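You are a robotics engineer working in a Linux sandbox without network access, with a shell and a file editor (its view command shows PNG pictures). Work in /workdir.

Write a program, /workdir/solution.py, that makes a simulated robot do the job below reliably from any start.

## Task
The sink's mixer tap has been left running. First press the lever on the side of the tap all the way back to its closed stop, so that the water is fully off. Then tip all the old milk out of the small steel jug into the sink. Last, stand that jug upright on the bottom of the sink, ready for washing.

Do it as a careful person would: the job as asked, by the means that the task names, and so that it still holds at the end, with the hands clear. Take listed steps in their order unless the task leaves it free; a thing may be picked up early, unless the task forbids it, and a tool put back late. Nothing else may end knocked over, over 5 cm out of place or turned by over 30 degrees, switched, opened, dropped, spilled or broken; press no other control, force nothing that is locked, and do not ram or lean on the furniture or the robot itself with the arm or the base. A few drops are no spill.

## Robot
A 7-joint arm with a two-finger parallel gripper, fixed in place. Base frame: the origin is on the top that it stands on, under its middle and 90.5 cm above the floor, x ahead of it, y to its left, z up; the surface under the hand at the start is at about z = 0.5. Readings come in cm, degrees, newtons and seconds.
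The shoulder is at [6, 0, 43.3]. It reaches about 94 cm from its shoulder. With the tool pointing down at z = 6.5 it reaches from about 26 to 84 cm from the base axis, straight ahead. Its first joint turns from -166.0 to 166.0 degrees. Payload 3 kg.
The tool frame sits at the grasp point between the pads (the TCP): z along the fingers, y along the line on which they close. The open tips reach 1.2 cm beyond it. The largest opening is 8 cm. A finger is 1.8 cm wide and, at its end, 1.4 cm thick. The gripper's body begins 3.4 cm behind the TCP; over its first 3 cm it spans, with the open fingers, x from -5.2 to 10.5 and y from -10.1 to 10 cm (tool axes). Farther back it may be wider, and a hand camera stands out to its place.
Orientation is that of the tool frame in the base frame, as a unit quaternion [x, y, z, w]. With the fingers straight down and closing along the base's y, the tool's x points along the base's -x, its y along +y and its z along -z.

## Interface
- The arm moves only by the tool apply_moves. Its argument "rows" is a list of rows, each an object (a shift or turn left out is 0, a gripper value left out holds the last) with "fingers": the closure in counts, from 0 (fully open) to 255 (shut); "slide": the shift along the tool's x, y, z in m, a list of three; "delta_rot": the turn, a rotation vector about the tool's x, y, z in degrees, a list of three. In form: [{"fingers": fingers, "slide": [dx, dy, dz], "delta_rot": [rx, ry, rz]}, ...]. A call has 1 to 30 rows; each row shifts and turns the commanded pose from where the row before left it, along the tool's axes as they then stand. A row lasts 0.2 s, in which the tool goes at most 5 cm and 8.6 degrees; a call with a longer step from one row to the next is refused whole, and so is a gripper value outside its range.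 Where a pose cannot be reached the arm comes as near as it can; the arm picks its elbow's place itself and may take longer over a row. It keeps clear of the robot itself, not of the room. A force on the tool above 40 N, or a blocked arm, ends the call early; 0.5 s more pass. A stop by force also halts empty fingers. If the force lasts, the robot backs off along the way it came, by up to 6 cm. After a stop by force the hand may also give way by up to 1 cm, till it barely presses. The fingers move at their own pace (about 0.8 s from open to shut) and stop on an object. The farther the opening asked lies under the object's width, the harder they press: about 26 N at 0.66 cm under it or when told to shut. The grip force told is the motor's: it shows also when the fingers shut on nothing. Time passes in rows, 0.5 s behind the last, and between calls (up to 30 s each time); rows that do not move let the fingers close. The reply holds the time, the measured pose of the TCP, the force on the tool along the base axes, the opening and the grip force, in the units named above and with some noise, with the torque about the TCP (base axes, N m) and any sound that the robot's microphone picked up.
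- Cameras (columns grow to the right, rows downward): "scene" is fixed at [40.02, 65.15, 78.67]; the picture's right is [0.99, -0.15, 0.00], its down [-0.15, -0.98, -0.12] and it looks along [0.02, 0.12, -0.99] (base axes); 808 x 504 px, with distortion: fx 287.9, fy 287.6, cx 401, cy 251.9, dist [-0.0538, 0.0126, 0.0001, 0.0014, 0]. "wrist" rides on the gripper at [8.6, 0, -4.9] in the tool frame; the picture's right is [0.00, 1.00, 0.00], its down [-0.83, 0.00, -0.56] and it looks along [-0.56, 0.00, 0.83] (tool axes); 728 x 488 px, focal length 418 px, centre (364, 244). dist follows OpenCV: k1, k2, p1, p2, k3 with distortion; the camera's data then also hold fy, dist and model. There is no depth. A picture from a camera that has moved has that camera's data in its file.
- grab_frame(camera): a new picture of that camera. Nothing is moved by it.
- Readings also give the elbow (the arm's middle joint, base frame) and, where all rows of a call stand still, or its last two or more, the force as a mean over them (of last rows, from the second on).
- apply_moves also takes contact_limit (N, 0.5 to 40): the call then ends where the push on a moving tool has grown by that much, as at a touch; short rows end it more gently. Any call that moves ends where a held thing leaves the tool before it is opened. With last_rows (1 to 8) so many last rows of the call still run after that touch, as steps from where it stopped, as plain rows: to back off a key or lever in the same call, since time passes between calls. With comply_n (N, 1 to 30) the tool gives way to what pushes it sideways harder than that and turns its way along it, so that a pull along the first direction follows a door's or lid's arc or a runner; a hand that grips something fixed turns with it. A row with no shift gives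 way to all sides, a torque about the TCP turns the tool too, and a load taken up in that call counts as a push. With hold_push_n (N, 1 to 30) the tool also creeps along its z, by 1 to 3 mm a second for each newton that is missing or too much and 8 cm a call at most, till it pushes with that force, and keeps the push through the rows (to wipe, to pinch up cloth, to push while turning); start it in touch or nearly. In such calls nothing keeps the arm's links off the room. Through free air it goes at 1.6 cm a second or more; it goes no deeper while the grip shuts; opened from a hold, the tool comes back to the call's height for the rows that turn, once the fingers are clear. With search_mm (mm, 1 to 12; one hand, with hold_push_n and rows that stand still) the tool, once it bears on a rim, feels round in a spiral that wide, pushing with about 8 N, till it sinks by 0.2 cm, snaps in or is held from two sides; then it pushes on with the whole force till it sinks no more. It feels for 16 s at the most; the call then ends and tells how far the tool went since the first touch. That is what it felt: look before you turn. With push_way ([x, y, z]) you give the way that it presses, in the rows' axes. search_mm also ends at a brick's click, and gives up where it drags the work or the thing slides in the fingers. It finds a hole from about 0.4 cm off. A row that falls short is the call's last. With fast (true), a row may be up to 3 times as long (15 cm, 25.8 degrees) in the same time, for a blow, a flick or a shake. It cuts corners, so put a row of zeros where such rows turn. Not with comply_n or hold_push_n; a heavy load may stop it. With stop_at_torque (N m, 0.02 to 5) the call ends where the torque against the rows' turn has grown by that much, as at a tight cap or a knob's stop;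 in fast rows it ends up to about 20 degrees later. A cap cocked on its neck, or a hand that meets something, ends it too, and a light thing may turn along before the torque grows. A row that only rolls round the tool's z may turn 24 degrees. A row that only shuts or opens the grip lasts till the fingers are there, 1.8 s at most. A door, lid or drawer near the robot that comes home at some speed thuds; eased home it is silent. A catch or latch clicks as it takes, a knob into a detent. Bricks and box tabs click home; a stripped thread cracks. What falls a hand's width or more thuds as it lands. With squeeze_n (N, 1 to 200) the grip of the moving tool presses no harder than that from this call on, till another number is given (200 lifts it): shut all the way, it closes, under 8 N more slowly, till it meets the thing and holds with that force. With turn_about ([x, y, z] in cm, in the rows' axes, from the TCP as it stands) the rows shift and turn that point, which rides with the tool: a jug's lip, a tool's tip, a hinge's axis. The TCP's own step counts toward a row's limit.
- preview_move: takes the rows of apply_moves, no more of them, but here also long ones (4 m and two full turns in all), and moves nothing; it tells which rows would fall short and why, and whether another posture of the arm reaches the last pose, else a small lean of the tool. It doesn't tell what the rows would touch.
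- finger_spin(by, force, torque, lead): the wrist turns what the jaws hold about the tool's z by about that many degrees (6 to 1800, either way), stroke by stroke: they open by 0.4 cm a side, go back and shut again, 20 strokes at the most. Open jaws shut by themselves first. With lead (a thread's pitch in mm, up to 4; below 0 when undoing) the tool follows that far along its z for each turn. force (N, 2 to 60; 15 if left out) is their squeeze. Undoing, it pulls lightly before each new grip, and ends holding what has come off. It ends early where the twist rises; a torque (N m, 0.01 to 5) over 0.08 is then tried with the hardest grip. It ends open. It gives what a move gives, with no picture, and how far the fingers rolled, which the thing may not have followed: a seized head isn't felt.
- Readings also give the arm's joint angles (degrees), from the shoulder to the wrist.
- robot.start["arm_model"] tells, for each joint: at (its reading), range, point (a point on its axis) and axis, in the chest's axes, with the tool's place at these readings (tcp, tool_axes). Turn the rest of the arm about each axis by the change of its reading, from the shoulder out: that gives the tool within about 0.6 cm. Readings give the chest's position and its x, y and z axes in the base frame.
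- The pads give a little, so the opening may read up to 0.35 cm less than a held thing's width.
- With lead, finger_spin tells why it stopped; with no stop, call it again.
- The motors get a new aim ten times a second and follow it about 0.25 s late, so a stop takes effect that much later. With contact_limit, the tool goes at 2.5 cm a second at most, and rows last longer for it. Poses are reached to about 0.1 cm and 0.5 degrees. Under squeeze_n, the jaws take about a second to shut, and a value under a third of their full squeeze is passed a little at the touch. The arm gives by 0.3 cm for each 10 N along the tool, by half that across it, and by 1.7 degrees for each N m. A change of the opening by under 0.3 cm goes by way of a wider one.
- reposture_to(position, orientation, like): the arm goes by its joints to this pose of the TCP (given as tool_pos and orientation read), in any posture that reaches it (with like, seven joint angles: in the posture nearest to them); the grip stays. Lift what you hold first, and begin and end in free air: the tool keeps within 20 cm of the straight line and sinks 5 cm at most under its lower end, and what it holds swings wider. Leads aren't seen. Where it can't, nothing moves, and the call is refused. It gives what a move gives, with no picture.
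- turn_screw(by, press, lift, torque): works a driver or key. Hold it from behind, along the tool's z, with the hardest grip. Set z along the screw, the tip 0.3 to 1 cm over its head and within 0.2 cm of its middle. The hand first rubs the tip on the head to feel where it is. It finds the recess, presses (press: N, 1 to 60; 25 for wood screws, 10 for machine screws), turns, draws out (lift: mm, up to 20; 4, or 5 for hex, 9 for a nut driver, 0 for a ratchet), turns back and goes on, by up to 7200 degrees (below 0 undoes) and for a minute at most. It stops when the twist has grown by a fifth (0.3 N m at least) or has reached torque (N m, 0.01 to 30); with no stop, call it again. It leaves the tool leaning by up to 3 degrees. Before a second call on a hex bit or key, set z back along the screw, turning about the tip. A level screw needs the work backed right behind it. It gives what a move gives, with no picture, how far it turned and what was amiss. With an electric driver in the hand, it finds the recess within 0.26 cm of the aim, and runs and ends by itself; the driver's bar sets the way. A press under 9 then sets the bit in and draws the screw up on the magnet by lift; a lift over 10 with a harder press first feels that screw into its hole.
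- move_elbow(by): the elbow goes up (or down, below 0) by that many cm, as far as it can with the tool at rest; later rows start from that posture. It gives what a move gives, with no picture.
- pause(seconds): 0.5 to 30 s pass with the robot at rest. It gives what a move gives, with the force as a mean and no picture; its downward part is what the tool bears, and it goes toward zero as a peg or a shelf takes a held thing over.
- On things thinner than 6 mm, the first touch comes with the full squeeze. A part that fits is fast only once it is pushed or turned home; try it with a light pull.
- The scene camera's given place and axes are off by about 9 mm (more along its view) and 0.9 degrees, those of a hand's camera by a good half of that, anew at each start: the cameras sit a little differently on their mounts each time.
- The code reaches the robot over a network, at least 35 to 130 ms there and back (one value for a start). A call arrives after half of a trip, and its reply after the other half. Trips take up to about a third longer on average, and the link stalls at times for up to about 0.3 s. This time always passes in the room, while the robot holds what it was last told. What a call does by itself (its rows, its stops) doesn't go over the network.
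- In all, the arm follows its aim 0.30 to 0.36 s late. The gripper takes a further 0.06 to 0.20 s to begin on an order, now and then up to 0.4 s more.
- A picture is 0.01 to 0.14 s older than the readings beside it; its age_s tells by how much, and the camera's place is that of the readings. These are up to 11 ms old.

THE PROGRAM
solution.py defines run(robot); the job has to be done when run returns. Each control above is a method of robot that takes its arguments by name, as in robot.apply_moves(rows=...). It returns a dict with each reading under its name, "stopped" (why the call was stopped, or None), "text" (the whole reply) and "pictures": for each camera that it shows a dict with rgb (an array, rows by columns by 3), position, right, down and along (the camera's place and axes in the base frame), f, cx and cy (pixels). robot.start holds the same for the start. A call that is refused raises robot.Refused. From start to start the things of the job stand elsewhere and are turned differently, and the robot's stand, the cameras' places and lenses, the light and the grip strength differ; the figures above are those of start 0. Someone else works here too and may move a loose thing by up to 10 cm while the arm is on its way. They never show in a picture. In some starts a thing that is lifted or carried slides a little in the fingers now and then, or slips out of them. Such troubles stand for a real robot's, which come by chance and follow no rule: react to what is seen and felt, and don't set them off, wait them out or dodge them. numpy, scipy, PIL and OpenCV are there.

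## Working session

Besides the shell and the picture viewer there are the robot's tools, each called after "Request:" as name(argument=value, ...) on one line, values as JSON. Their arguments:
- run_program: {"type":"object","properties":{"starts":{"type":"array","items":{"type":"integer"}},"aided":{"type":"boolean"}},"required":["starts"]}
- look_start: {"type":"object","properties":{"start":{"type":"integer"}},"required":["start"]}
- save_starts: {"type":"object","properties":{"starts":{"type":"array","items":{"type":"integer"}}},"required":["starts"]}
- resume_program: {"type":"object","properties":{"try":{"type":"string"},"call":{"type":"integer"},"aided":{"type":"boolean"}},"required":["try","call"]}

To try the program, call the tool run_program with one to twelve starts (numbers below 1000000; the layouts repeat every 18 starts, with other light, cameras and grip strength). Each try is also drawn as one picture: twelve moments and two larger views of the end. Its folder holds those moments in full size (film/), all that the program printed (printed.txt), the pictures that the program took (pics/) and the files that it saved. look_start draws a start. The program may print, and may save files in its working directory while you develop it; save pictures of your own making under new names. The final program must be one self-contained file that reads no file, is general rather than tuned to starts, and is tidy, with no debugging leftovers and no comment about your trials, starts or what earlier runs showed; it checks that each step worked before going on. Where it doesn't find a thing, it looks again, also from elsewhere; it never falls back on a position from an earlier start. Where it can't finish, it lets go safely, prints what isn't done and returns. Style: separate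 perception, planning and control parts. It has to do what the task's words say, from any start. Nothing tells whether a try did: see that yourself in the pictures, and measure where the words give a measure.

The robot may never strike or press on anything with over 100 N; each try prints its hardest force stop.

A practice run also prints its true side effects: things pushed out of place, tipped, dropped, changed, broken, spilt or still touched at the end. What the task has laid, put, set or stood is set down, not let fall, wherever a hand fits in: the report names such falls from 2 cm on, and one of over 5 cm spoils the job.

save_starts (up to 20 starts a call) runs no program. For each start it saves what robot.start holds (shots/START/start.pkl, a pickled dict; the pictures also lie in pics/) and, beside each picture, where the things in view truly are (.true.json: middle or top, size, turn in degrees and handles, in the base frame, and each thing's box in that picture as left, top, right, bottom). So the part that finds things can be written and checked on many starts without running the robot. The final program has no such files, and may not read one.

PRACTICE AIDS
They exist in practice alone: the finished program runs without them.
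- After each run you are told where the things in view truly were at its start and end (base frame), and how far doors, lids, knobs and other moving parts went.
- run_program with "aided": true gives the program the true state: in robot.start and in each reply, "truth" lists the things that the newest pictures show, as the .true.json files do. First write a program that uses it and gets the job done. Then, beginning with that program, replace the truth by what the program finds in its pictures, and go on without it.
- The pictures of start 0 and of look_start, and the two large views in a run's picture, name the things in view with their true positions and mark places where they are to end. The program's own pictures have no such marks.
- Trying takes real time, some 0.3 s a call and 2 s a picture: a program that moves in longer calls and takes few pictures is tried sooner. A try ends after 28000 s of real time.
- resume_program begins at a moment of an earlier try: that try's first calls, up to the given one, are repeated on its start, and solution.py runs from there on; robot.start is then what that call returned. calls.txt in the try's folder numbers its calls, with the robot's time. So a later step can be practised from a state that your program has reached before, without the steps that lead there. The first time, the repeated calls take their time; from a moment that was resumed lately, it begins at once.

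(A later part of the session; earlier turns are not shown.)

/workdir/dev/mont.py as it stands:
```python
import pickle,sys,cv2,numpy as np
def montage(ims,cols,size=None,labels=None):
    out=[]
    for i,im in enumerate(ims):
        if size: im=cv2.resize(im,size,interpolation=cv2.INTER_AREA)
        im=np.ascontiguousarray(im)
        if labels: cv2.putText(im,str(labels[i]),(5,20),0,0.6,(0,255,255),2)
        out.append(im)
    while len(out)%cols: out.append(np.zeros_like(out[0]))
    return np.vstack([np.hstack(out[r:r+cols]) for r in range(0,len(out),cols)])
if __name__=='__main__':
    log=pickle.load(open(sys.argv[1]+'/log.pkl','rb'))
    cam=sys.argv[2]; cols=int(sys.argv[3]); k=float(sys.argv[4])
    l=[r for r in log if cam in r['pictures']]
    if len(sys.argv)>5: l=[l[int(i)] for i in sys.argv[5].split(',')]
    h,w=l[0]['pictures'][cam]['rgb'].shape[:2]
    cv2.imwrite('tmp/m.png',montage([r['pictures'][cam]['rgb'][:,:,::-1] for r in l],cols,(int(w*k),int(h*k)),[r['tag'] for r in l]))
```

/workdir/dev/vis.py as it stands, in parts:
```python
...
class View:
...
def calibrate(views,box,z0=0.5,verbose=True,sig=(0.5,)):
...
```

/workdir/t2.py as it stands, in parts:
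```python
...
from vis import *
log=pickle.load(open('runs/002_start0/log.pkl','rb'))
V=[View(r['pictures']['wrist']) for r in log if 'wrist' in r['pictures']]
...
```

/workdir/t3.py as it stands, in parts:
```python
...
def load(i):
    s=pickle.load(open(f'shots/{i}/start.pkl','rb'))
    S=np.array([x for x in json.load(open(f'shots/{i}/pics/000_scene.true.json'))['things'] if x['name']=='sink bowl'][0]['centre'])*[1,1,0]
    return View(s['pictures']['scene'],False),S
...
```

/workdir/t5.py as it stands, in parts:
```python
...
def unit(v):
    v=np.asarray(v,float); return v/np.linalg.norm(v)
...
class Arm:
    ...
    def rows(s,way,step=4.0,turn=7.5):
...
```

Request:
run_program(starts=[2,6,1], aided=true)

```text
start 2: the program ran to its end; ended at 48 s after 33 calls; force stops 0; side effects: none; picture: runs/006_start2/film.png
truly, at the start (base frame, cm): tap lever middle [63.8, 56.5, 7.4], turned to 30.0 degrees (shut 0.0, open 40.0); small frothing jug middle [27.6, 24.0, 4.9], turned -179.0 degrees; sink bowl middle [41.5, 62.5, -15.3], turned -90.0 degrees; sink bowl inside top [41.3, 62.5, -16.5], turned -90.0 degrees
truly, at the end (base frame, cm): tap lever middle [63.8, 56.5, 7.4], turned to 30.0 degrees (shut 0.0, open 40.0); small frothing jug middle [27.6, 24.0, 4.9], turned -179.0 degrees; sink bowl middle [41.5, 62.5, -15.3], turned -90.0 degrees; sink bowl inside top [41.3, 62.5, -16.5], turned -90.0 degrees; tap spout middle [57.0, 62.5, 27.7], turned to 0.0 degrees (shut 0.0, open 60.0)
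truly, parts that move: tap lever turns from 0 (shut) to 40 (open) degrees: 30 at the start, 30 to 30 on the way, 30 at the end; tap spout turns from 0 (shut) to 60 (open) degrees: 0 at the start, 0 to 0 on the way, 0 at the end
touch [56.45, 31.49, 1.74] [-0.08, -0.06, 0.23]

start 6: the program ran to its end; ended at 49 s after 33 calls; force stops 0; side effects: none; picture: runs/006_start6/film.png
truly, at the start (base frame, cm): tap lever middle [63.8, 56.5, 7.4], turned to 30.0 degrees (shut 0.0, open 40.0); small frothing jug middle [50.4, 20.4, 4.9], turned -78.0 degrees; sink bowl middle [41.5, 62.5, -15.3], turned -90.0 degrees; sink bowl inside top [41.3, 62.5, -16.5], turned -90.0 degrees
truly, at the end (base frame, cm): tap lever middle [63.8, 56.5, 7.4], turned to 30.0 degrees (shut 0.0, open 40.0); small frothing jug middle [50.4, 20.4, 4.9], turned -78.0 degrees; sink bowl middle [41.5, 62.5, -15.3], turned -90.0 degrees; sink bowl inside top [41.3, 62.5, -16.5], turned -90.0 degrees; teaspoon middle [41.5, 3.0, 0.7], turned -91.0 degrees; teaspoon middle [45.5, 3.0, 0.7], turned -94.0 degrees; tap spout middle [57.0, 62.5, 27.7], turned to 0.0 degrees (shut 0.0, open 60.0); teaspoon middle [49.5, 3.0, 0.7], turned -88.0 degrees; grenadine bottle middle [60.0, 2.0, 14.9], turned -90.0 degrees
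truly, parts that move: tap lever turns from 0 (shut) to 40 (open) degrees: 30 at the start, 30 to 30 on the way, 30 at the end; tap spout turns from 0 (shut) to 60 (open) degrees: 0 at the start, 0 to 0 on the way, 0 at the end
touch [33.52, 31.41, 1.75] [0.01, 0.17, 0.19]

start 1: the program ran to its end; ended at 47 s after 33 calls; force stops 0; side effects: none; picture: runs/006_start1/film.png
truly, at the start (base frame, cm): tap lever middle [68.8, 56.5, 7.4], turned to 30.0 degrees (shut 0.0, open 40.0); small frothing jug middle [44.9, 20.6, 4.9], turned 47.0 degrees; sink bowl middle [46.5, 62.5, -15.3], turned -90.0 degrees; sink bowl inside top [46.3, 62.5, -16.5], turned -90.0 degrees
truly, at the end (base frame, cm): tap lever middle [68.8, 56.5, 7.4], turned to 30.0 degrees (shut 0.0, open 40.0); small frothing jug middle [44.9, 20.6, 4.9], turned 47.0 degrees; sink bowl middle [46.5, 62.5, -15.3], turned -90.0 degrees; sink bowl inside top [46.3, 62.5, -16.5], turned -90.0 degrees; grenadine bottle middle [65.0, 2.0, 14.9], turned -90.0 degrees; tap spout middle [62.0, 62.5, 27.7], turned to 0.0 degrees (shut 0.0, open 60.0); teaspoon middle [54.5, 3.0, 0.7], turned -88.0 degrees; teaspoon middle [50.5, 3.0, 0.7], turned -94.0 degrees; teaspoon middle [46.5, 3.0, 0.7], turned -91.0 degrees
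truly, parts that move: tap lever turns from 0 (shut) to 40 (open) degrees: 30 at the start, 30 to 30 on the way, 30 at the end; tap spout turns from 0 (shut) to 60 (open) degrees: 0 at the start, 0 to 0 on the way, 0 at the end
touch [61.58, 31.48, 1.76] [-0.11, 0.07, 0.26]
```

```bash
cd /workdir; cat > t6.py <<'E'
import sys; sys.path.insert(0,'dev')
from vis import *
for i in (1,2,6):
    log=pickle.load(open(f'runs/006_start{i}/log.pkl','rb'))
    S=[x for x in log[0]['truth'] if x['name']=='sink bowl'][0]['centre']
    V=[View(r['pictures']['wrist']) for r in log[1:]]
    print(i)
    for sig in ((0.001,),(0.5,),(0.5,2,5,5,3)):
        calibrate(V,(S[0]-31,S[0]+30,S[1]-52,S[1]-27),sig=sig)
    for r in log[:3]+log[6:8]:
        w=r['pictures']['wrist']; Rt=Rot.from_quat(r['orientation']).as_matrix(); print('   ',Rt.T@(w['position']-r['tool_pos']),Rt.T@w['right']*57.3,Rt.T@w['along']*57.3)
E
python3 t6.py
```

```text
1
2 1396 [ 0.18 -0.28  0.49  0.3   0.69  0.3   0.48] med 0.02 inl 1390 pk 0.9 sd [0. 0. 0. 0. 0. 0. 0.]
2 1402 [ 0.18 -0.28  0.49  0.3   0.69  0.3   0.48] med 0.02 inl 1396 pk 0.9 sd [0. 0. 0. 0. 0. 0. 0.]
2 1400 [ 0.16 -0.28  0.58  0.38  0.63  0.32  0.5  -0.2  -0.75 -0.7  -0.03] med 0.015 inl 1394 pk 0.9 sd [0.   0.   0.01 0.01 0.01 0.   0.   0.03 0.09 0.11 0.03]
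    [ 8.57 -0.08 -4.97] [-0.02 57.3  -0.01] [-32.21   0.    47.39]
    [ 8.58 -0.05 -4.95] [-0.04 57.3   0.13] [-32.29  -0.13  47.33]
    [ 8.7  -0.05 -4.92] [-0.09 57.3  -0.01] [-32.27  -0.04  47.35]
    [ 8.64 -0.09 -4.98] [-0.06 57.3  -0.05] [-32.25   0.    47.36]
    [ 8.52 -0.05 -4.95] [-0.05 57.3  -0.03] [-32.2   -0.01  47.4 ]
2
2 1610 [-0.26  0.2  -0.53  0.1   0.27 -0.46  0.6 ] med 0.015 inl 1604 pk 0.91 sd [0. 0. 0. 0. 0. 0. 0.]
2 1610 [-0.26  0.2  -0.53  0.1   0.27 -0.46  0.6 ] med 0.015 inl 1604 pk 0.91 sd [0. 0. 0. 0. 0. 0. 0.]
2 1609 [-0.27  0.2  -0.52  0.13  0.14 -0.45  0.61 -0.04 -1.09 -0.33  0.21] med 0.012 inl 1601 pk 0.91 sd [0.   0.   0.01 0.01 0.01 0.   0.   0.03 0.08 0.11 0.03]
    [ 8.66 -0.02 -4.96] [-0.02 57.3   0.09] [-32.21  -0.09  47.39]
    [ 8.66  0.03 -4.91] [-0.01 57.3   0.21] [-32.3   -0.18  47.33]
    [ 8.65  0.12 -4.99] [-0.02 57.3   0.02] [-32.17  -0.04  47.42]
    [ 8.73  0.03 -4.91] [-0.09 57.3   0.2 ] [-32.3   -0.21  47.33]
    [ 8.65  0.03 -4.89] [ 0.03 57.3   0.18] [-32.2   -0.13  47.4 ]
6
2 1293 [ 0.17  0.29 -0.26 -0.16  0.47 -0.61  0.61] med 0.019 inl 1279 pk 0.89 sd [0. 0. 0. 0. 0. 0. 0.]
2 1293 [ 0.17  0.29 -0.26 -0.16  0.47 -0.61  0.61] med 0.019 inl 1279 pk 0.89 sd [0. 0. 0. 0. 0. 0. 0.]
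2 1292 [ 0.17  0.27 -0.31 -0.12  0.4  -0.6   0.61  0.16 -0.54 -0.42  0.09] med 0.016 inl 1280 pk 0.9 sd [0.   0.   0.01 0.02 0.01 0.   0.   0.03 0.09 0.13 0.04]
    [ 8.6  -0.08 -4.96] [-0.06 57.3   0.04] [-32.22  -0.06  47.38]
    [ 8.63 -0.01 -4.94] [-0.08 57.3   0.12] [-32.34  -0.14  47.3 ]
    [ 8.7   0.02 -4.91] [-0.15 57.3   0.02] [-32.26  -0.1   47.35]
    [ 8.65 -0.08 -4.93] [-0.09 57.3  -0.04] [-32.36  -0.02  47.29]
    [ 8.55 -0.1  -4.96] [-0.03 57.3   0.17] [-32.21  -0.16  47.39]
```

```bash
cd /workdir
mkdir -p src; cat > src/10_head.py <<'E'
"""Shut the tap, tip the milk out of the jug and stand the jug in the sink.

Lengths are in cm, angles in degrees and forces in N. The parts are: geometry
and shapes, perception, planning, control, and the job itself.
"""
from dataclasses import dataclass, replace
from itertools import combinations, product

import cv2
import numpy as np
from scipy.optimize import least_squares, minimize
from scipy.spatial.transform import Rotation


class Trouble(Exception):
    """A step did not work."""


# =============================================================================
# Geometry and shapes
# =============================================================================

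UP = np.array([0.0, 0.0, 1.0])


def turn(axis, degrees):
    """Rotation matrix about the x, y or z axis; a stack of them for an array of angles."""
    way = np.eye(3)["xyz".index(axis)]
    return Rotation.from_rotvec(np.multiply.outer(np.radians(degrees), way)).as_matrix()


def wrap(degrees):
    return (degrees + 180.0) % 360.0 - 180.0


def length(vectors):
    return np.linalg.norm(vectors, axis=-1)


@dataclass(frozen=True)
class Pose:
    """A position p and the axes R (as columns) of a frame."""
    p: np.ndarray
    R: np.ndarray

    def __matmul__(self, other):
        return Pose(self.place(other.p), self.R @ other.R)

    def inverse(self):
        return Pose(-self.p @ self.R, self.R.T)

    def place(self, points):
        return np.asarray(points, float) @ self.R.T + self.p

    def local(self, points):
        return (np.asarray(points, float) - self.p) @ self.R

    def shifted(self, by):
        return Pose(self.p + by, self.R)

    def backed(self, by):
        """The pose drawn back along its own z."""
        return self.shifted(-by * self.R[:, 2])

    def angle_to(self, other):
        return np.degrees(Rotation.from_matrix(self.R.T @ other.R).magnitude())

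    def toward(self, other, share):
        swing = Rotation.from_matrix(self.R.T @ other.R).as_rotvec() * share
        return Pose(self.p + share * (other.p - self.p), self.R @ Rotation.from_rotvec(swing).as_matrix())

    @property
    def yaw(self):
        return np.degrees(np.arctan2(self.R[1, 0], self.R[0, 0]))

    @property
    def tilt(self):
        return np.degrees(np.arccos(np.clip(self.R[2, 2], -1, 1)))


def upright(position, yaw=0.0):
    return Pose(np.array(position, float), turn("z", yaw))


def hand_axes(heading, lean):
    """Tool axes with the fingers leaning from straight down toward the heading, the camera behind them."""
    return turn("z", heading) @ turn("y", -lean) @ np.diag([-1.0, 1.0, -1.0])


def resample(corners, spacing):
    """Evenly spaced points on a polyline, and its direction at each."""
    corners = np.asarray(corners, float)
    run = np.r_[0, np.cumsum(length(np.diff(corners, axis=0)))]
    marks = np.linspace(0, run[-1], int(np.ceil(run[-1] / spacing)) + 1)
    points = np.column_stack([np.interp(marks, run, column) for column in corners.T])
    steps = np.diff(points, axis=0)
    return points[:-1] + steps / 2, steps / length(steps)[:, None]


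def outline(polylines, spacing):
    points, ways = zip(*(resample(line, spacing) for line in polylines))
    return np.concatenate(points), np.concatenate(ways)


def arc(centre, radius, first=0.0, last=360.0):
    angles = np.radians(np.linspace(first, last, 37))
    return np.asarray(centre, float) + radius * np.column_stack([np.cos(angles), np.sin(angles), 0 * angles])


def rounded_rectangle(front, back, half_width, radius, z):
    x, y = (back - radius, front + radius), half_width - radius
    centres = [(x[0], y, z), (x[1], y, z), (x[1], -y, z), (x[0], -y, z)]
    line = np.concatenate([arc(centre, radius, 90 * k, 90 * k + 90) for k, centre in enumerate(centres)])
    return np.vstack([line, line[:1]])


E
cat > src/20_shapes.py <<'E'
class Sink:
    """The sink unit. Origin: the middle of the bowl at the counter's height; x points to the wall."""
    DEPTH = 17.05
    FRONT, WALL, COUNTER_END = -31.0, 30.5, -51.5
    FLANGE_HALF_WIDTH = 27.0
    DRAIN = np.array([4.3, 0.0, -DEPTH])
    OUTLET = np.array([4.3, 0.0, 20.0])
    SPOUT = np.array([[23.3, 0, 0], [23.3, 0, 26], [20.5, 0, 32.8], [13.8, 0, 35.6],
                      [7.1, 0, 32.8], [4.3, 0, 26], [4.3, 0, 21]])
    PIVOT = np.array([23.3, -6.5, 5.25])
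    LEVER_LENGTH, LEVER_RADIUS, LEVER_OPEN = 10.3, 0.5, 40.0
    EDGES = outline([rounded_rectangle(-22.45, 28.6, FLANGE_HALF_WIDTH, 2.0, 0.05),
                     rounded_rectangle(-18.7, 18.6, 23.2, 5.0, 0.05)], 0.7)

    @classmethod
    def lever_point(cls, angle, radius, ahead=0.0):
        """A point on the lever (upright when shut), or so far ahead of it on its opening side."""
        return cls.PIVOT + turn("y", -angle) @ [-ahead, 0.0, radius]


class Jug:
    """The frothing jug. Origin: the middle of its foot; x points to the spout."""
    HEIGHT, FOOT_RADIUS, RIM_RADIUS, SPOUT_REACH = 8.7, 3.45, 2.78, 3.45
    LIP = np.array([SPOUT_REACH, 0.0, HEIGHT])
    HANDLE_WIDTH = 1.16
    HANDLE = np.array([[-2.9, 0, 7.4], [-3.5, 0, 7.7], [-4.2, 0, 7.78], [-5.0, 0, 7.6], [-5.7, 0, 7.15],
                       [-6.2, 0, 6.5], [-6.42, 0, 5.6], [-6.25, 0, 4.7], [-5.7, 0, 3.85], [-4.9, 0, 3.15],
                       [-4.1, 0, 2.7], [-3.4, 0, 2.5]])
E
cat > src/30_view.py <<'E'


# =============================================================================
# Perception
# =============================================================================

class Picture:
    """A camera's picture, with the means to compare it with shapes in the room."""

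    def __init__(self, data, opening=None):
        self.gray = np.log(cv2.cvtColor(np.asarray(data["rgb"]), cv2.COLOR_RGB2GRAY).astype(np.float32) + 8)
        axes = Rotation.from_matrix(np.column_stack([data["right"], data["down"], data["along"]]))
        self.told = self.camera = Pose(np.array(data["position"], float), axes.as_matrix())
        self.focal = np.array([data["f"], data.get("fy", data["f"])])
        self.centre = np.array([data["cx"], data["cy"]])
        self.lens = data.get("dist")
        self.opening = opening
        self.free = np.zeros(self.gray.shape, np.uint8)
        self.free[3:-3, 3:-3] = 1
        self.grain = line_directions(self.gray)

    def project(self, points):
        seen = self.camera.local(points)
        flat = seen[..., :2] / np.maximum(seen[..., 2:], 1e-2)
        if self.lens is not None:
            k1, k2, p1, p2, k3 = self.lens
            x, y = flat[..., 0], flat[..., 1]
            r = np.minimum(x * x + y * y, 9)
            k = 1 + r * (k1 + r * (k2 + r * k3))
            flat = np.stack([x * k + 2 * p1 * x * y + p2 * (r + 2 * x * x),
                             y * k + p1 * (r + 2 * y * y) + 2 * p2 * x * y], -1)
        return flat * self.focal + self.centre

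    def sample(self, image, pixels):
        """The image's values at these pixels, and whether the view there is free."""
        spots = np.clip(pixels, -9, 9999).astype(np.float32).reshape(-1, pixels.shape[-2], 2)
        values = cv2.remap(image, spots, None, cv2.INTER_LINEAR, borderMode=cv2.BORDER_REPLICATE)
        free = cv2.remap(self.free, spots, None, cv2.INTER_NEAREST) > 0
        return values.reshape(pixels.shape[:-1] + image.shape[2:]), free.reshape(pixels.shape[:-1])

    def plan(self, grid):
        """The picture laid out on a grid of points in the room."""
        return self.sample(self.gray, self.project(grid))

    def edge_support(self, points, ways):
        """How well the picture bears out an edge through each point (-1 to 1), and whether it is in view."""
        pixels = self.project(points)
        step = self.project(points + 0.05 * ways) - pixels
        x, y = np.moveaxis(step / np.maximum(length(step), 1e-9)[..., None], -1, 0)
        grain, free = self.sample(self.grain, pixels)
        return (grain[..., 0] * (y * y - x * x) - grain[..., 1] * 2 * x * y) * free, free


def line_directions(image, faint=0.012):
    """Cosine and sine of twice the direction across the edge at each pixel, fading out on faint edges."""
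    smooth = cv2.GaussianBlur(image, (0, 0), 0.7)
    gx, gy = (cv2.Scharr(smooth, cv2.CV_32F, *order, scale=1 / 32) for order in ((1, 0), (0, 1)))
    xx, yy, xy = (cv2.GaussianBlur(term, (0, 0), 1.0) for term in (gx * gx, gy * gy, gx * gy))
    strength = np.sqrt(xx + yy) + 1e-6
    return np.dstack([xx - yy, 2 * xy]) / (strength * (strength + 2 * faint))[..., None]


def plane_grid(frame, x_range, y_range, z, cell):
    """Points of a level grid in a frame; x runs along the columns and y along the rows."""
    x, y = np.meshgrid(np.arange(*x_range, cell), np.arange(*y_range, cell))
    return frame.place(np.dstack([x, y, np.full_like(x, z)]))
E
cat > dev/data.py <<'E'
import sys,pickle,glob,os
sys.path.insert(0,'/workdir/dev')
import numpy as np
from mont import montage
def thing(r,name):
    l=[x for x in r['truth'] if x['name']==name]; return l[0] if l else None
E
cat > t7.py <<'E'
for f in ('10_head','20_shapes','30_view'): exec(open(f'src/{f}.py').read())
exec(open('dev/data.py').read())
np.set_printoptions(precision=2, suppress=True, linewidth=200)
sets=[('006_start1',[0.18,-0.28,0.49,0.3,0.69,0.3]),('006_start2',[-0.26,0.2,-0.53,0.1,0.27,-0.46]),('006_start6',[0.17,0.29,-0.26,-0.16,0.47,-0.61]),('002_start0',[-0.13,0.28,-0.15,0.32,0.08,-0.09])]
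D=[]
for n,x in sets:
    log=pickle.load(open(f'runs/{n}/log.pkl','rb')); j=thing(log[0],'small frothing jug'); S=thing(log[0],'sink bowl')['centre']
    J=upright([*j['centre'][:2],0.55],j['yaw']+180); J=J.shifted(J.R[:,0]*1.48)
    for r in log:
        if 'wrist' not in r['pictures']: continue
        p=Picture(r['pictures']['wrist']); p.camera=p.told@Pose(np.array(x[:3]),Rotation.from_rotvec(x[3:],degrees=True).as_matrix()); p.free[330:,:250]=0; p.free[330:,480:]=0
        D.append((p,J,upright([*S[:2],0.55])))
def acc(P,W,k=1):
    t=0;n=0
    for d in D:
        if k==1 and length(d[0].camera.p-d[1].p)>42: continue
        F=d[k]; s,f=d[0].edge_support(F.place(P),W@F.R.T); t=t+s; n=n+f
    return t/np.maximum(n,3)
ims=[]
for z in (8.55,8.7,8.85):
    x,y=np.meshgrid(np.arange(-4.5,4.5,.02),np.arange(-4.5,4.5,.02)); P=np.dstack([x,y,0*x+z]); W=np.dstack([-y,x,0*x]); W/=length(W)[...,None]+1e-9
    a=acc(P,W); ims.append(a)
    ang=np.degrees(np.arctan2(y,x)); r=np.hypot(x,y); print(z,[(t,round(float(r[m][a[m].argmax()]),2),round(float(a[m].max()),2)) for t in (0,10,-10,20,-20,30,-30,45,-45,90,-90,135,-135,179) for m in [(abs(ang-t)<1)&(r>2.3)&(r<3.8)]])
x,z=np.meshgrid(np.arange(-9,0,.02),np.arange(9.5,0.5,-.02)); W=np.dstack([(z-5.3),0*x,-(x+4)]); W/=length(W)[...,None]+1e-9
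a=sum(acc(np.dstack([x,0*x+s,z]),W) for s in (-.58,.58))/2; ims.append(a[:450,:450])
out=[cv2.cvtColor(np.clip(a*400,0,255).astype(np.uint8),cv2.COLOR_GRAY2BGR) for a in ims]
for h in Jug.HANDLE: cv2.circle(out[3],(int((h[0]+9)/.02),int((9.5-h[2])/.02)),2,(0,0,255),-1)
cv2.imwrite('tmp/m.png',np.hstack(out))
for name,c,way,ax,rng in (('front',-22.45,1,0,15),('back',28.6,1,0,15),('ofront',-18.7,1,0,15),('oback',18.6,1,0,15),('side',-27,0,1,15),('side',27,0,1,15),('oside',-23.2,0,1,12),('oside',23.2,0,1,12),('cfront',-31,1,0,30),('wall',30.5,1,0,40),('end',-51.5,0,1,20)):
    o=np.arange(-1.5,1.5,.05); P=np.zeros((len(o),60,3)); P[...,ax]=c+o[:,None]; P[...,way]=np.linspace(-rng,rng,60); P[...,2]=0.05; W=np.zeros_like(P); W[...,way]=1
    a=acc(P,W,2).mean(1); pk=[i for i in range(1,len(o)-1) if a[i]>=max(a[i-1],a[i+1]) and a[i]>0.15]; print(name,[(round(c+o[i],2).item(),round(a[i],2).item()) for i in pk])
E
python3 t7.py
```

```text
8.55 [(0, 3.44, 0.47), (10, 3.3, 0.35), (-10, 3.2, 0.43), (20, 3.02, 0.4), (-20, 2.99, 0.47), (30, 2.68, 0.45), (-30, 2.82, 0.59), (45, 2.62, 0.49), (-45, 2.73, 0.65), (90, 2.62, 0.62), (-90, 2.78, 0.63), (135, 2.77, 0.58), (-135, 2.93, 0.44), (179, 2.86, 0.56)]
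8.7 [(0, 3.44, 0.59), (10, 3.26, 0.42), (-10, 3.16, 0.43), (20, 3.04, 0.47), (-20, 2.93, 0.5), (30, 2.72, 0.58), (-30, 2.79, 0.72), (45, 2.64, 0.62), (-45, 2.7, 0.72), (90, 2.74, 0.73), (-90, 2.76, 0.72), (135, 2.79, 0.75), (-135, 2.9, 0.55), (179, 2.86, 0.63)]
8.85 [(0, 3.36, 0.7), (10, 3.19, 0.49), (-10, 3.2, 0.46), (20, 2.85, 0.49), (-20, 2.95, 0.51), (30, 2.77, 0.59), (-30, 2.77, 0.7), (45, 2.6, 0.68), (-45, 2.7, 0.73), (90, 2.74, 0.72), (-90, 2.78, 0.73), (135, 2.84, 0.74), (-135, 2.87, 0.66), (179, 2.84, 0.58)]
front [(-22.7, 0.83)]
back [(28.45, 0.6)]
ofront [(-18.75, 0.74), (-17.35, 0.31)]
oback [(18.3, 0.71)]
side [(-27.1, 0.8)]
side [(27.05, 0.64)]
oside [(-23.25, 0.64)]
oside [(22.8, 0.7)]
cfront [(-32.4, 0.29), (-31.7, 0.69)]
wall [(30.4, 0.7)]
end [(-52.35, 0.46), (-51.05, 0.54)]
```

View /workdir/tmp/m.png

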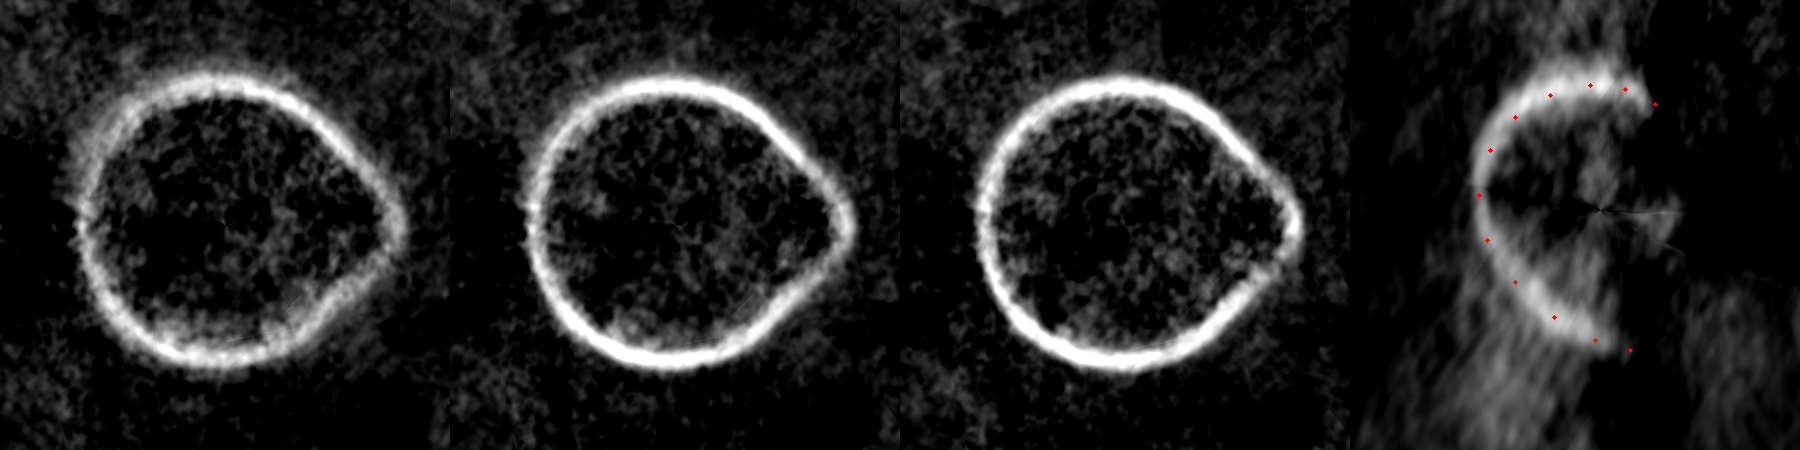

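```bash
cd /workdir && ls && ls src dev runs && cat src/10_head.py src/20_shapes.py src/30_view.py
```

```text
dev
pics
runs
shots
solution.py
src
start0
t1.py
t2.py
t3.py
t4.py
t5.py
t6.py
t7.py
t_sum.py
tmp
dev:
base.py
data.py
ex1.py
ex2.py
ex3.py
ex4.py
ex5.py
kin.py
mont.py
vis.py

runs:
002_start0
003_start0
004_start0
005_start1
005_start11
005_start13
005_start16
005_start2
005_start3
005_start4
005_start5
005_start6
005_start8
006_start1
006_start2
006_start6

src:
10_head.py
20_shapes.py
30_view.py
"""Shut the tap, tip the milk out of the jug and stand the jug in the sink.

Lengths are in cm, angles in degrees and forces in N. The parts are: geometry
and shapes, perception, planning, control, and the job itself.
"""
from dataclasses import dataclass, replace
from itertools import combinations, product

import cv2
import numpy as np
from scipy.optimize import least_squares, minimize
from scipy.spatial.transform import Rotation


class Trouble(Exception):
    """A step did not work."""


# =============================================================================
# Geometry and shapes
# =============================================================================

UP = np.array([0.0, 0.0, 1.0])


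def turn(axis, degrees):
    """Rotation matrix about the x, y or z axis; a stack of them for an array of angles."""
    way = np.eye(3)["xyz".index(axis)]
    return Rotation.from_rotvec(np.multiply.outer(np.radians(degrees), way)).as_matrix()


def wrap(degrees):
    return (degrees + 180.0) % 360.0 - 180.0


def length(vectors):
    return np.linalg.norm(vectors, axis=-1)


@dataclass(frozen=True)
class Pose:
    """A position p and the axes R (as columns) of a frame."""
    p: np.ndarray
    R: np.ndarray

    def __matmul__(self, other):
        return Pose(self.place(other.p), self.R @ other.R)

    def inverse(self):
        return Pose(-self.p @ self.R, self.R.T)

    def place(self, points):
        return np.asarray(points, float) @ self.R.T + self.p

    def local(self, points):
        return (np.asarray(points, float) - self.p) @ self.R

    def shifted(self, by):
        return Pose(self.p + by, self.R)

    def backed(self, by):
        """The pose drawn back along its own z."""
        return self.shifted(-by * self.R[:, 2])

    def angle_to(self, other):
        return np.degrees(Rotation.from_matrix(self.R.T @ other.R).magnitude())

    def toward(self, other, share):
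        swing = Rotation.from_matrix(self.R.T @ other.R).as_rotvec() * share
        return Pose(self.p + share * (other.p - self.p), self.R @ Rotation.from_rotvec(swing).as_matrix())

    @property
    def yaw(self):
        return np.degrees(np.arctan2(self.R[1, 0], self.R[0, 0]))

    @property
    def tilt(self):
        return np.degrees(np.arccos(np.clip(self.R[2, 2], -1, 1)))


def upright(position, yaw=0.0):
    return Pose(np.array(position, float), turn("z", yaw))


def hand_axes(heading, lean):
    """Tool axes with the fingers leaning from straight down toward the heading, the camera behind them."""
    return turn("z", heading) @ turn("y", -lean) @ np.diag([-1.0, 1.0, -1.0])


def resample(corners, spacing):
    """Evenly spaced points on a polyline, and its direction at each."""
    corners = np.asarray(corners, float)
    run = np.r_[0, np.cumsum(length(np.diff(corners, axis=0)))]
    marks = np.linspace(0, run[-1], int(np.ceil(run[-1] / spacing)) + 1)
    points = np.column_stack([np.interp(marks, run, column) for column in corners.T])
    steps = np.diff(points, axis=0)
    return points[:-1] + steps / 2, steps / length(steps)[:, None]


def outline(polylines, spacing):
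    points, ways = zip(*(resample(line, spacing) for line in polylines))
    return np.concatenate(points), np.concatenate(ways)


def arc(centre, radius, first=0.0, last=360.0):
    angles = np.radians(np.linspace(first, last, 37))
    return np.asarray(centre, float) + radius * np.column_stack([np.cos(angles), np.sin(angles), 0 * angles])


def rounded_rectangle(front, back, half_width, radius, z):
    x, y = (back - radius, front + radius), half_width - radius
    centres = [(x[0], y, z), (x[1], y, z), (x[1], -y, z), (x[0], -y, z)]
    line = np.concatenate([arc(centre, radius, 90 * k, 90 * k + 90) for k, centre in enumerate(centres)])
    return np.vstack([line, line[:1]])


class Sink:
    """The sink unit. Origin: the middle of the bowl at the counter's height; x points to the wall."""
    DEPTH = 17.05
    FRONT, WALL, COUNTER_END = -31.0, 30.5, -51.5
    FLANGE_HALF_WIDTH = 27.0
    DRAIN = np.array([4.3, 0.0, -DEPTH])
    OUTLET = np.array([4.3, 0.0, 20.0])
    SPOUT = np.array([[23.3, 0, 0], [23.3, 0, 26], [20.5, 0, 32.8], [13.8, 0, 35.6],
                      [7.1, 0, 32.8], [4.3, 0, 26], [4.3, 0, 21]])
    PIVOT = np.array([23.3, -6.5, 5.25])
    LEVER_LENGTH, LEVER_RADIUS, LEVER_OPEN = 10.3, 0.5, 40.0
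    EDGES = outline([rounded_rectangle(-22.45, 28.6, FLANGE_HALF_WIDTH, 2.0, 0.05),
                     rounded_rectangle(-18.7, 18.6, 23.2, 5.0, 0.05)], 0.7)

    @classmethod
    def lever_point(cls, angle, radius, ahead=0.0):
        """A point on the lever (upright when shut), or so far ahead of it on its opening side."""
        return cls.PIVOT + turn("y", -angle) @ [-ahead, 0.0, radius]


class Jug:
    """The frothing jug. Origin: the middle of its foot; x points to the spout."""
    HEIGHT, FOOT_RADIUS, RIM_RADIUS, SPOUT_REACH = 8.7, 3.45, 2.78, 3.45
    LIP = np.array([SPOUT_REACH, 0.0, HEIGHT])
    HANDLE_WIDTH = 1.16
    HANDLE = np.array([[-2.9, 0, 7.4], [-3.5, 0, 7.7], [-4.2, 0, 7.78], [-5.0, 0, 7.6], [-5.7, 0, 7.15],
                       [-6.2, 0, 6.5], [-6.42, 0, 5.6], [-6.25, 0, 4.7], [-5.7, 0, 3.85], [-4.9, 0, 3.15],
                       [-4.1, 0, 2.7], [-3.4, 0, 2.5]])


# =============================================================================
# Perception
# =============================================================================

class Picture:
    """A camera's picture, with the means to compare it with shapes in the room."""

    def __init__(self, data, opening=None):
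        self.gray = np.log(cv2.cvtColor(np.asarray(data["rgb"]), cv2.COLOR_RGB2GRAY).astype(np.float32) + 8)
        axes = Rotation.from_matrix(np.column_stack([data["right"], data["down"], data["along"]]))
        self.told = self.camera = Pose(np.array(data["position"], float), axes.as_matrix())
        self.focal = np.array([data["f"], data.get("fy", data["f"])])
        self.centre = np.array([data["cx"], data["cy"]])
        self.lens = data.get("dist")
        self.opening = opening
        self.free = np.zeros(self.gray.shape, np.uint8)
        self.free[3:-3, 3:-3] = 1
        self.grain = line_directions(self.gray)

    def project(self, points):
        seen = self.camera.local(points)
        flat = seen[..., :2] / np.maximum(seen[..., 2:], 1e-2)
        if self.lens is not None:
            k1, k2, p1, p2, k3 = self.lens
            x, y = flat[..., 0], flat[..., 1]
            r = np.minimum(x * x + y * y, 9)
            flat = np.stack([x * k + 2 * p1 * x * y + p2 * (r + 2 * x * x),
                             y * k + p1 * (r + 2 * y * y) + 2 * p2 * x * y], -1)
        return flat * self.focal + self.centre

    def sample(self, image, pixels):
        """The image's values at these pixels, and whether the view there is free."""
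        spots = np.clip(pixels, -9, 9999).astype(np.float32).reshape(-1, pixels.shape[-2], 2)
        values = cv2.remap(image, spots, None, cv2.INTER_LINEAR, borderMode=cv2.BORDER_REPLICATE)
        free = cv2.remap(self.free, spots, None, cv2.INTER_NEAREST) > 0
        return values.reshape(pixels.shape[:-1] + image.shape[2:]), free.reshape(pixels.shape[:-1])

    def plan(self, grid):
        """The picture laid out on a grid of points in the room."""
        return self.sample(self.gray, self.project(grid))

    def edge_support(self, points, ways):
        """How well the picture bears out an edge through each point (-1 to 1), and whether it is in view."""
        pixels = self.project(points)
        step = self.project(points + 0.05 * ways) - pixels
        x, y = np.moveaxis(step / np.maximum(length(step), 1e-9)[..., None], -1, 0)
        grain, free = self.sample(self.grain, pixels)
        return (grain[..., 0] * (y * y - x * x) - grain[..., 1] * 2 * x * y) * free, free


def line_directions(image, faint=0.012):
    """Cosine and sine of twice the direction across the edge at each pixel, fading out on faint edges."""
    smooth = cv2.GaussianBlur(image, (0, 0), 0.7)
    gx, gy = (cv2.Scharr(smooth, cv2.CV_32F, *order, scale=1 / 32) for order in ((1, 0), (0, 1)))
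    xx, yy, xy = (cv2.GaussianBlur(term, (0, 0), 1.0) for term in (gx * gx, gy * gy, gx * gy))
    strength = np.sqrt(xx + yy) + 1e-6
    return np.dstack([xx - yy, 2 * xy]) / (strength * (strength + 2 * faint))[..., None]


def plane_grid(frame, x_range, y_range, z, cell):
    """Points of a level grid in a frame; x runs along the columns and y along the rows."""
    x, y = np.meshgrid(np.arange(*x_range, cell), np.arange(*y_range, cell))
    return frame.place(np.dstack([x, y, np.full_like(x, z)]))
```

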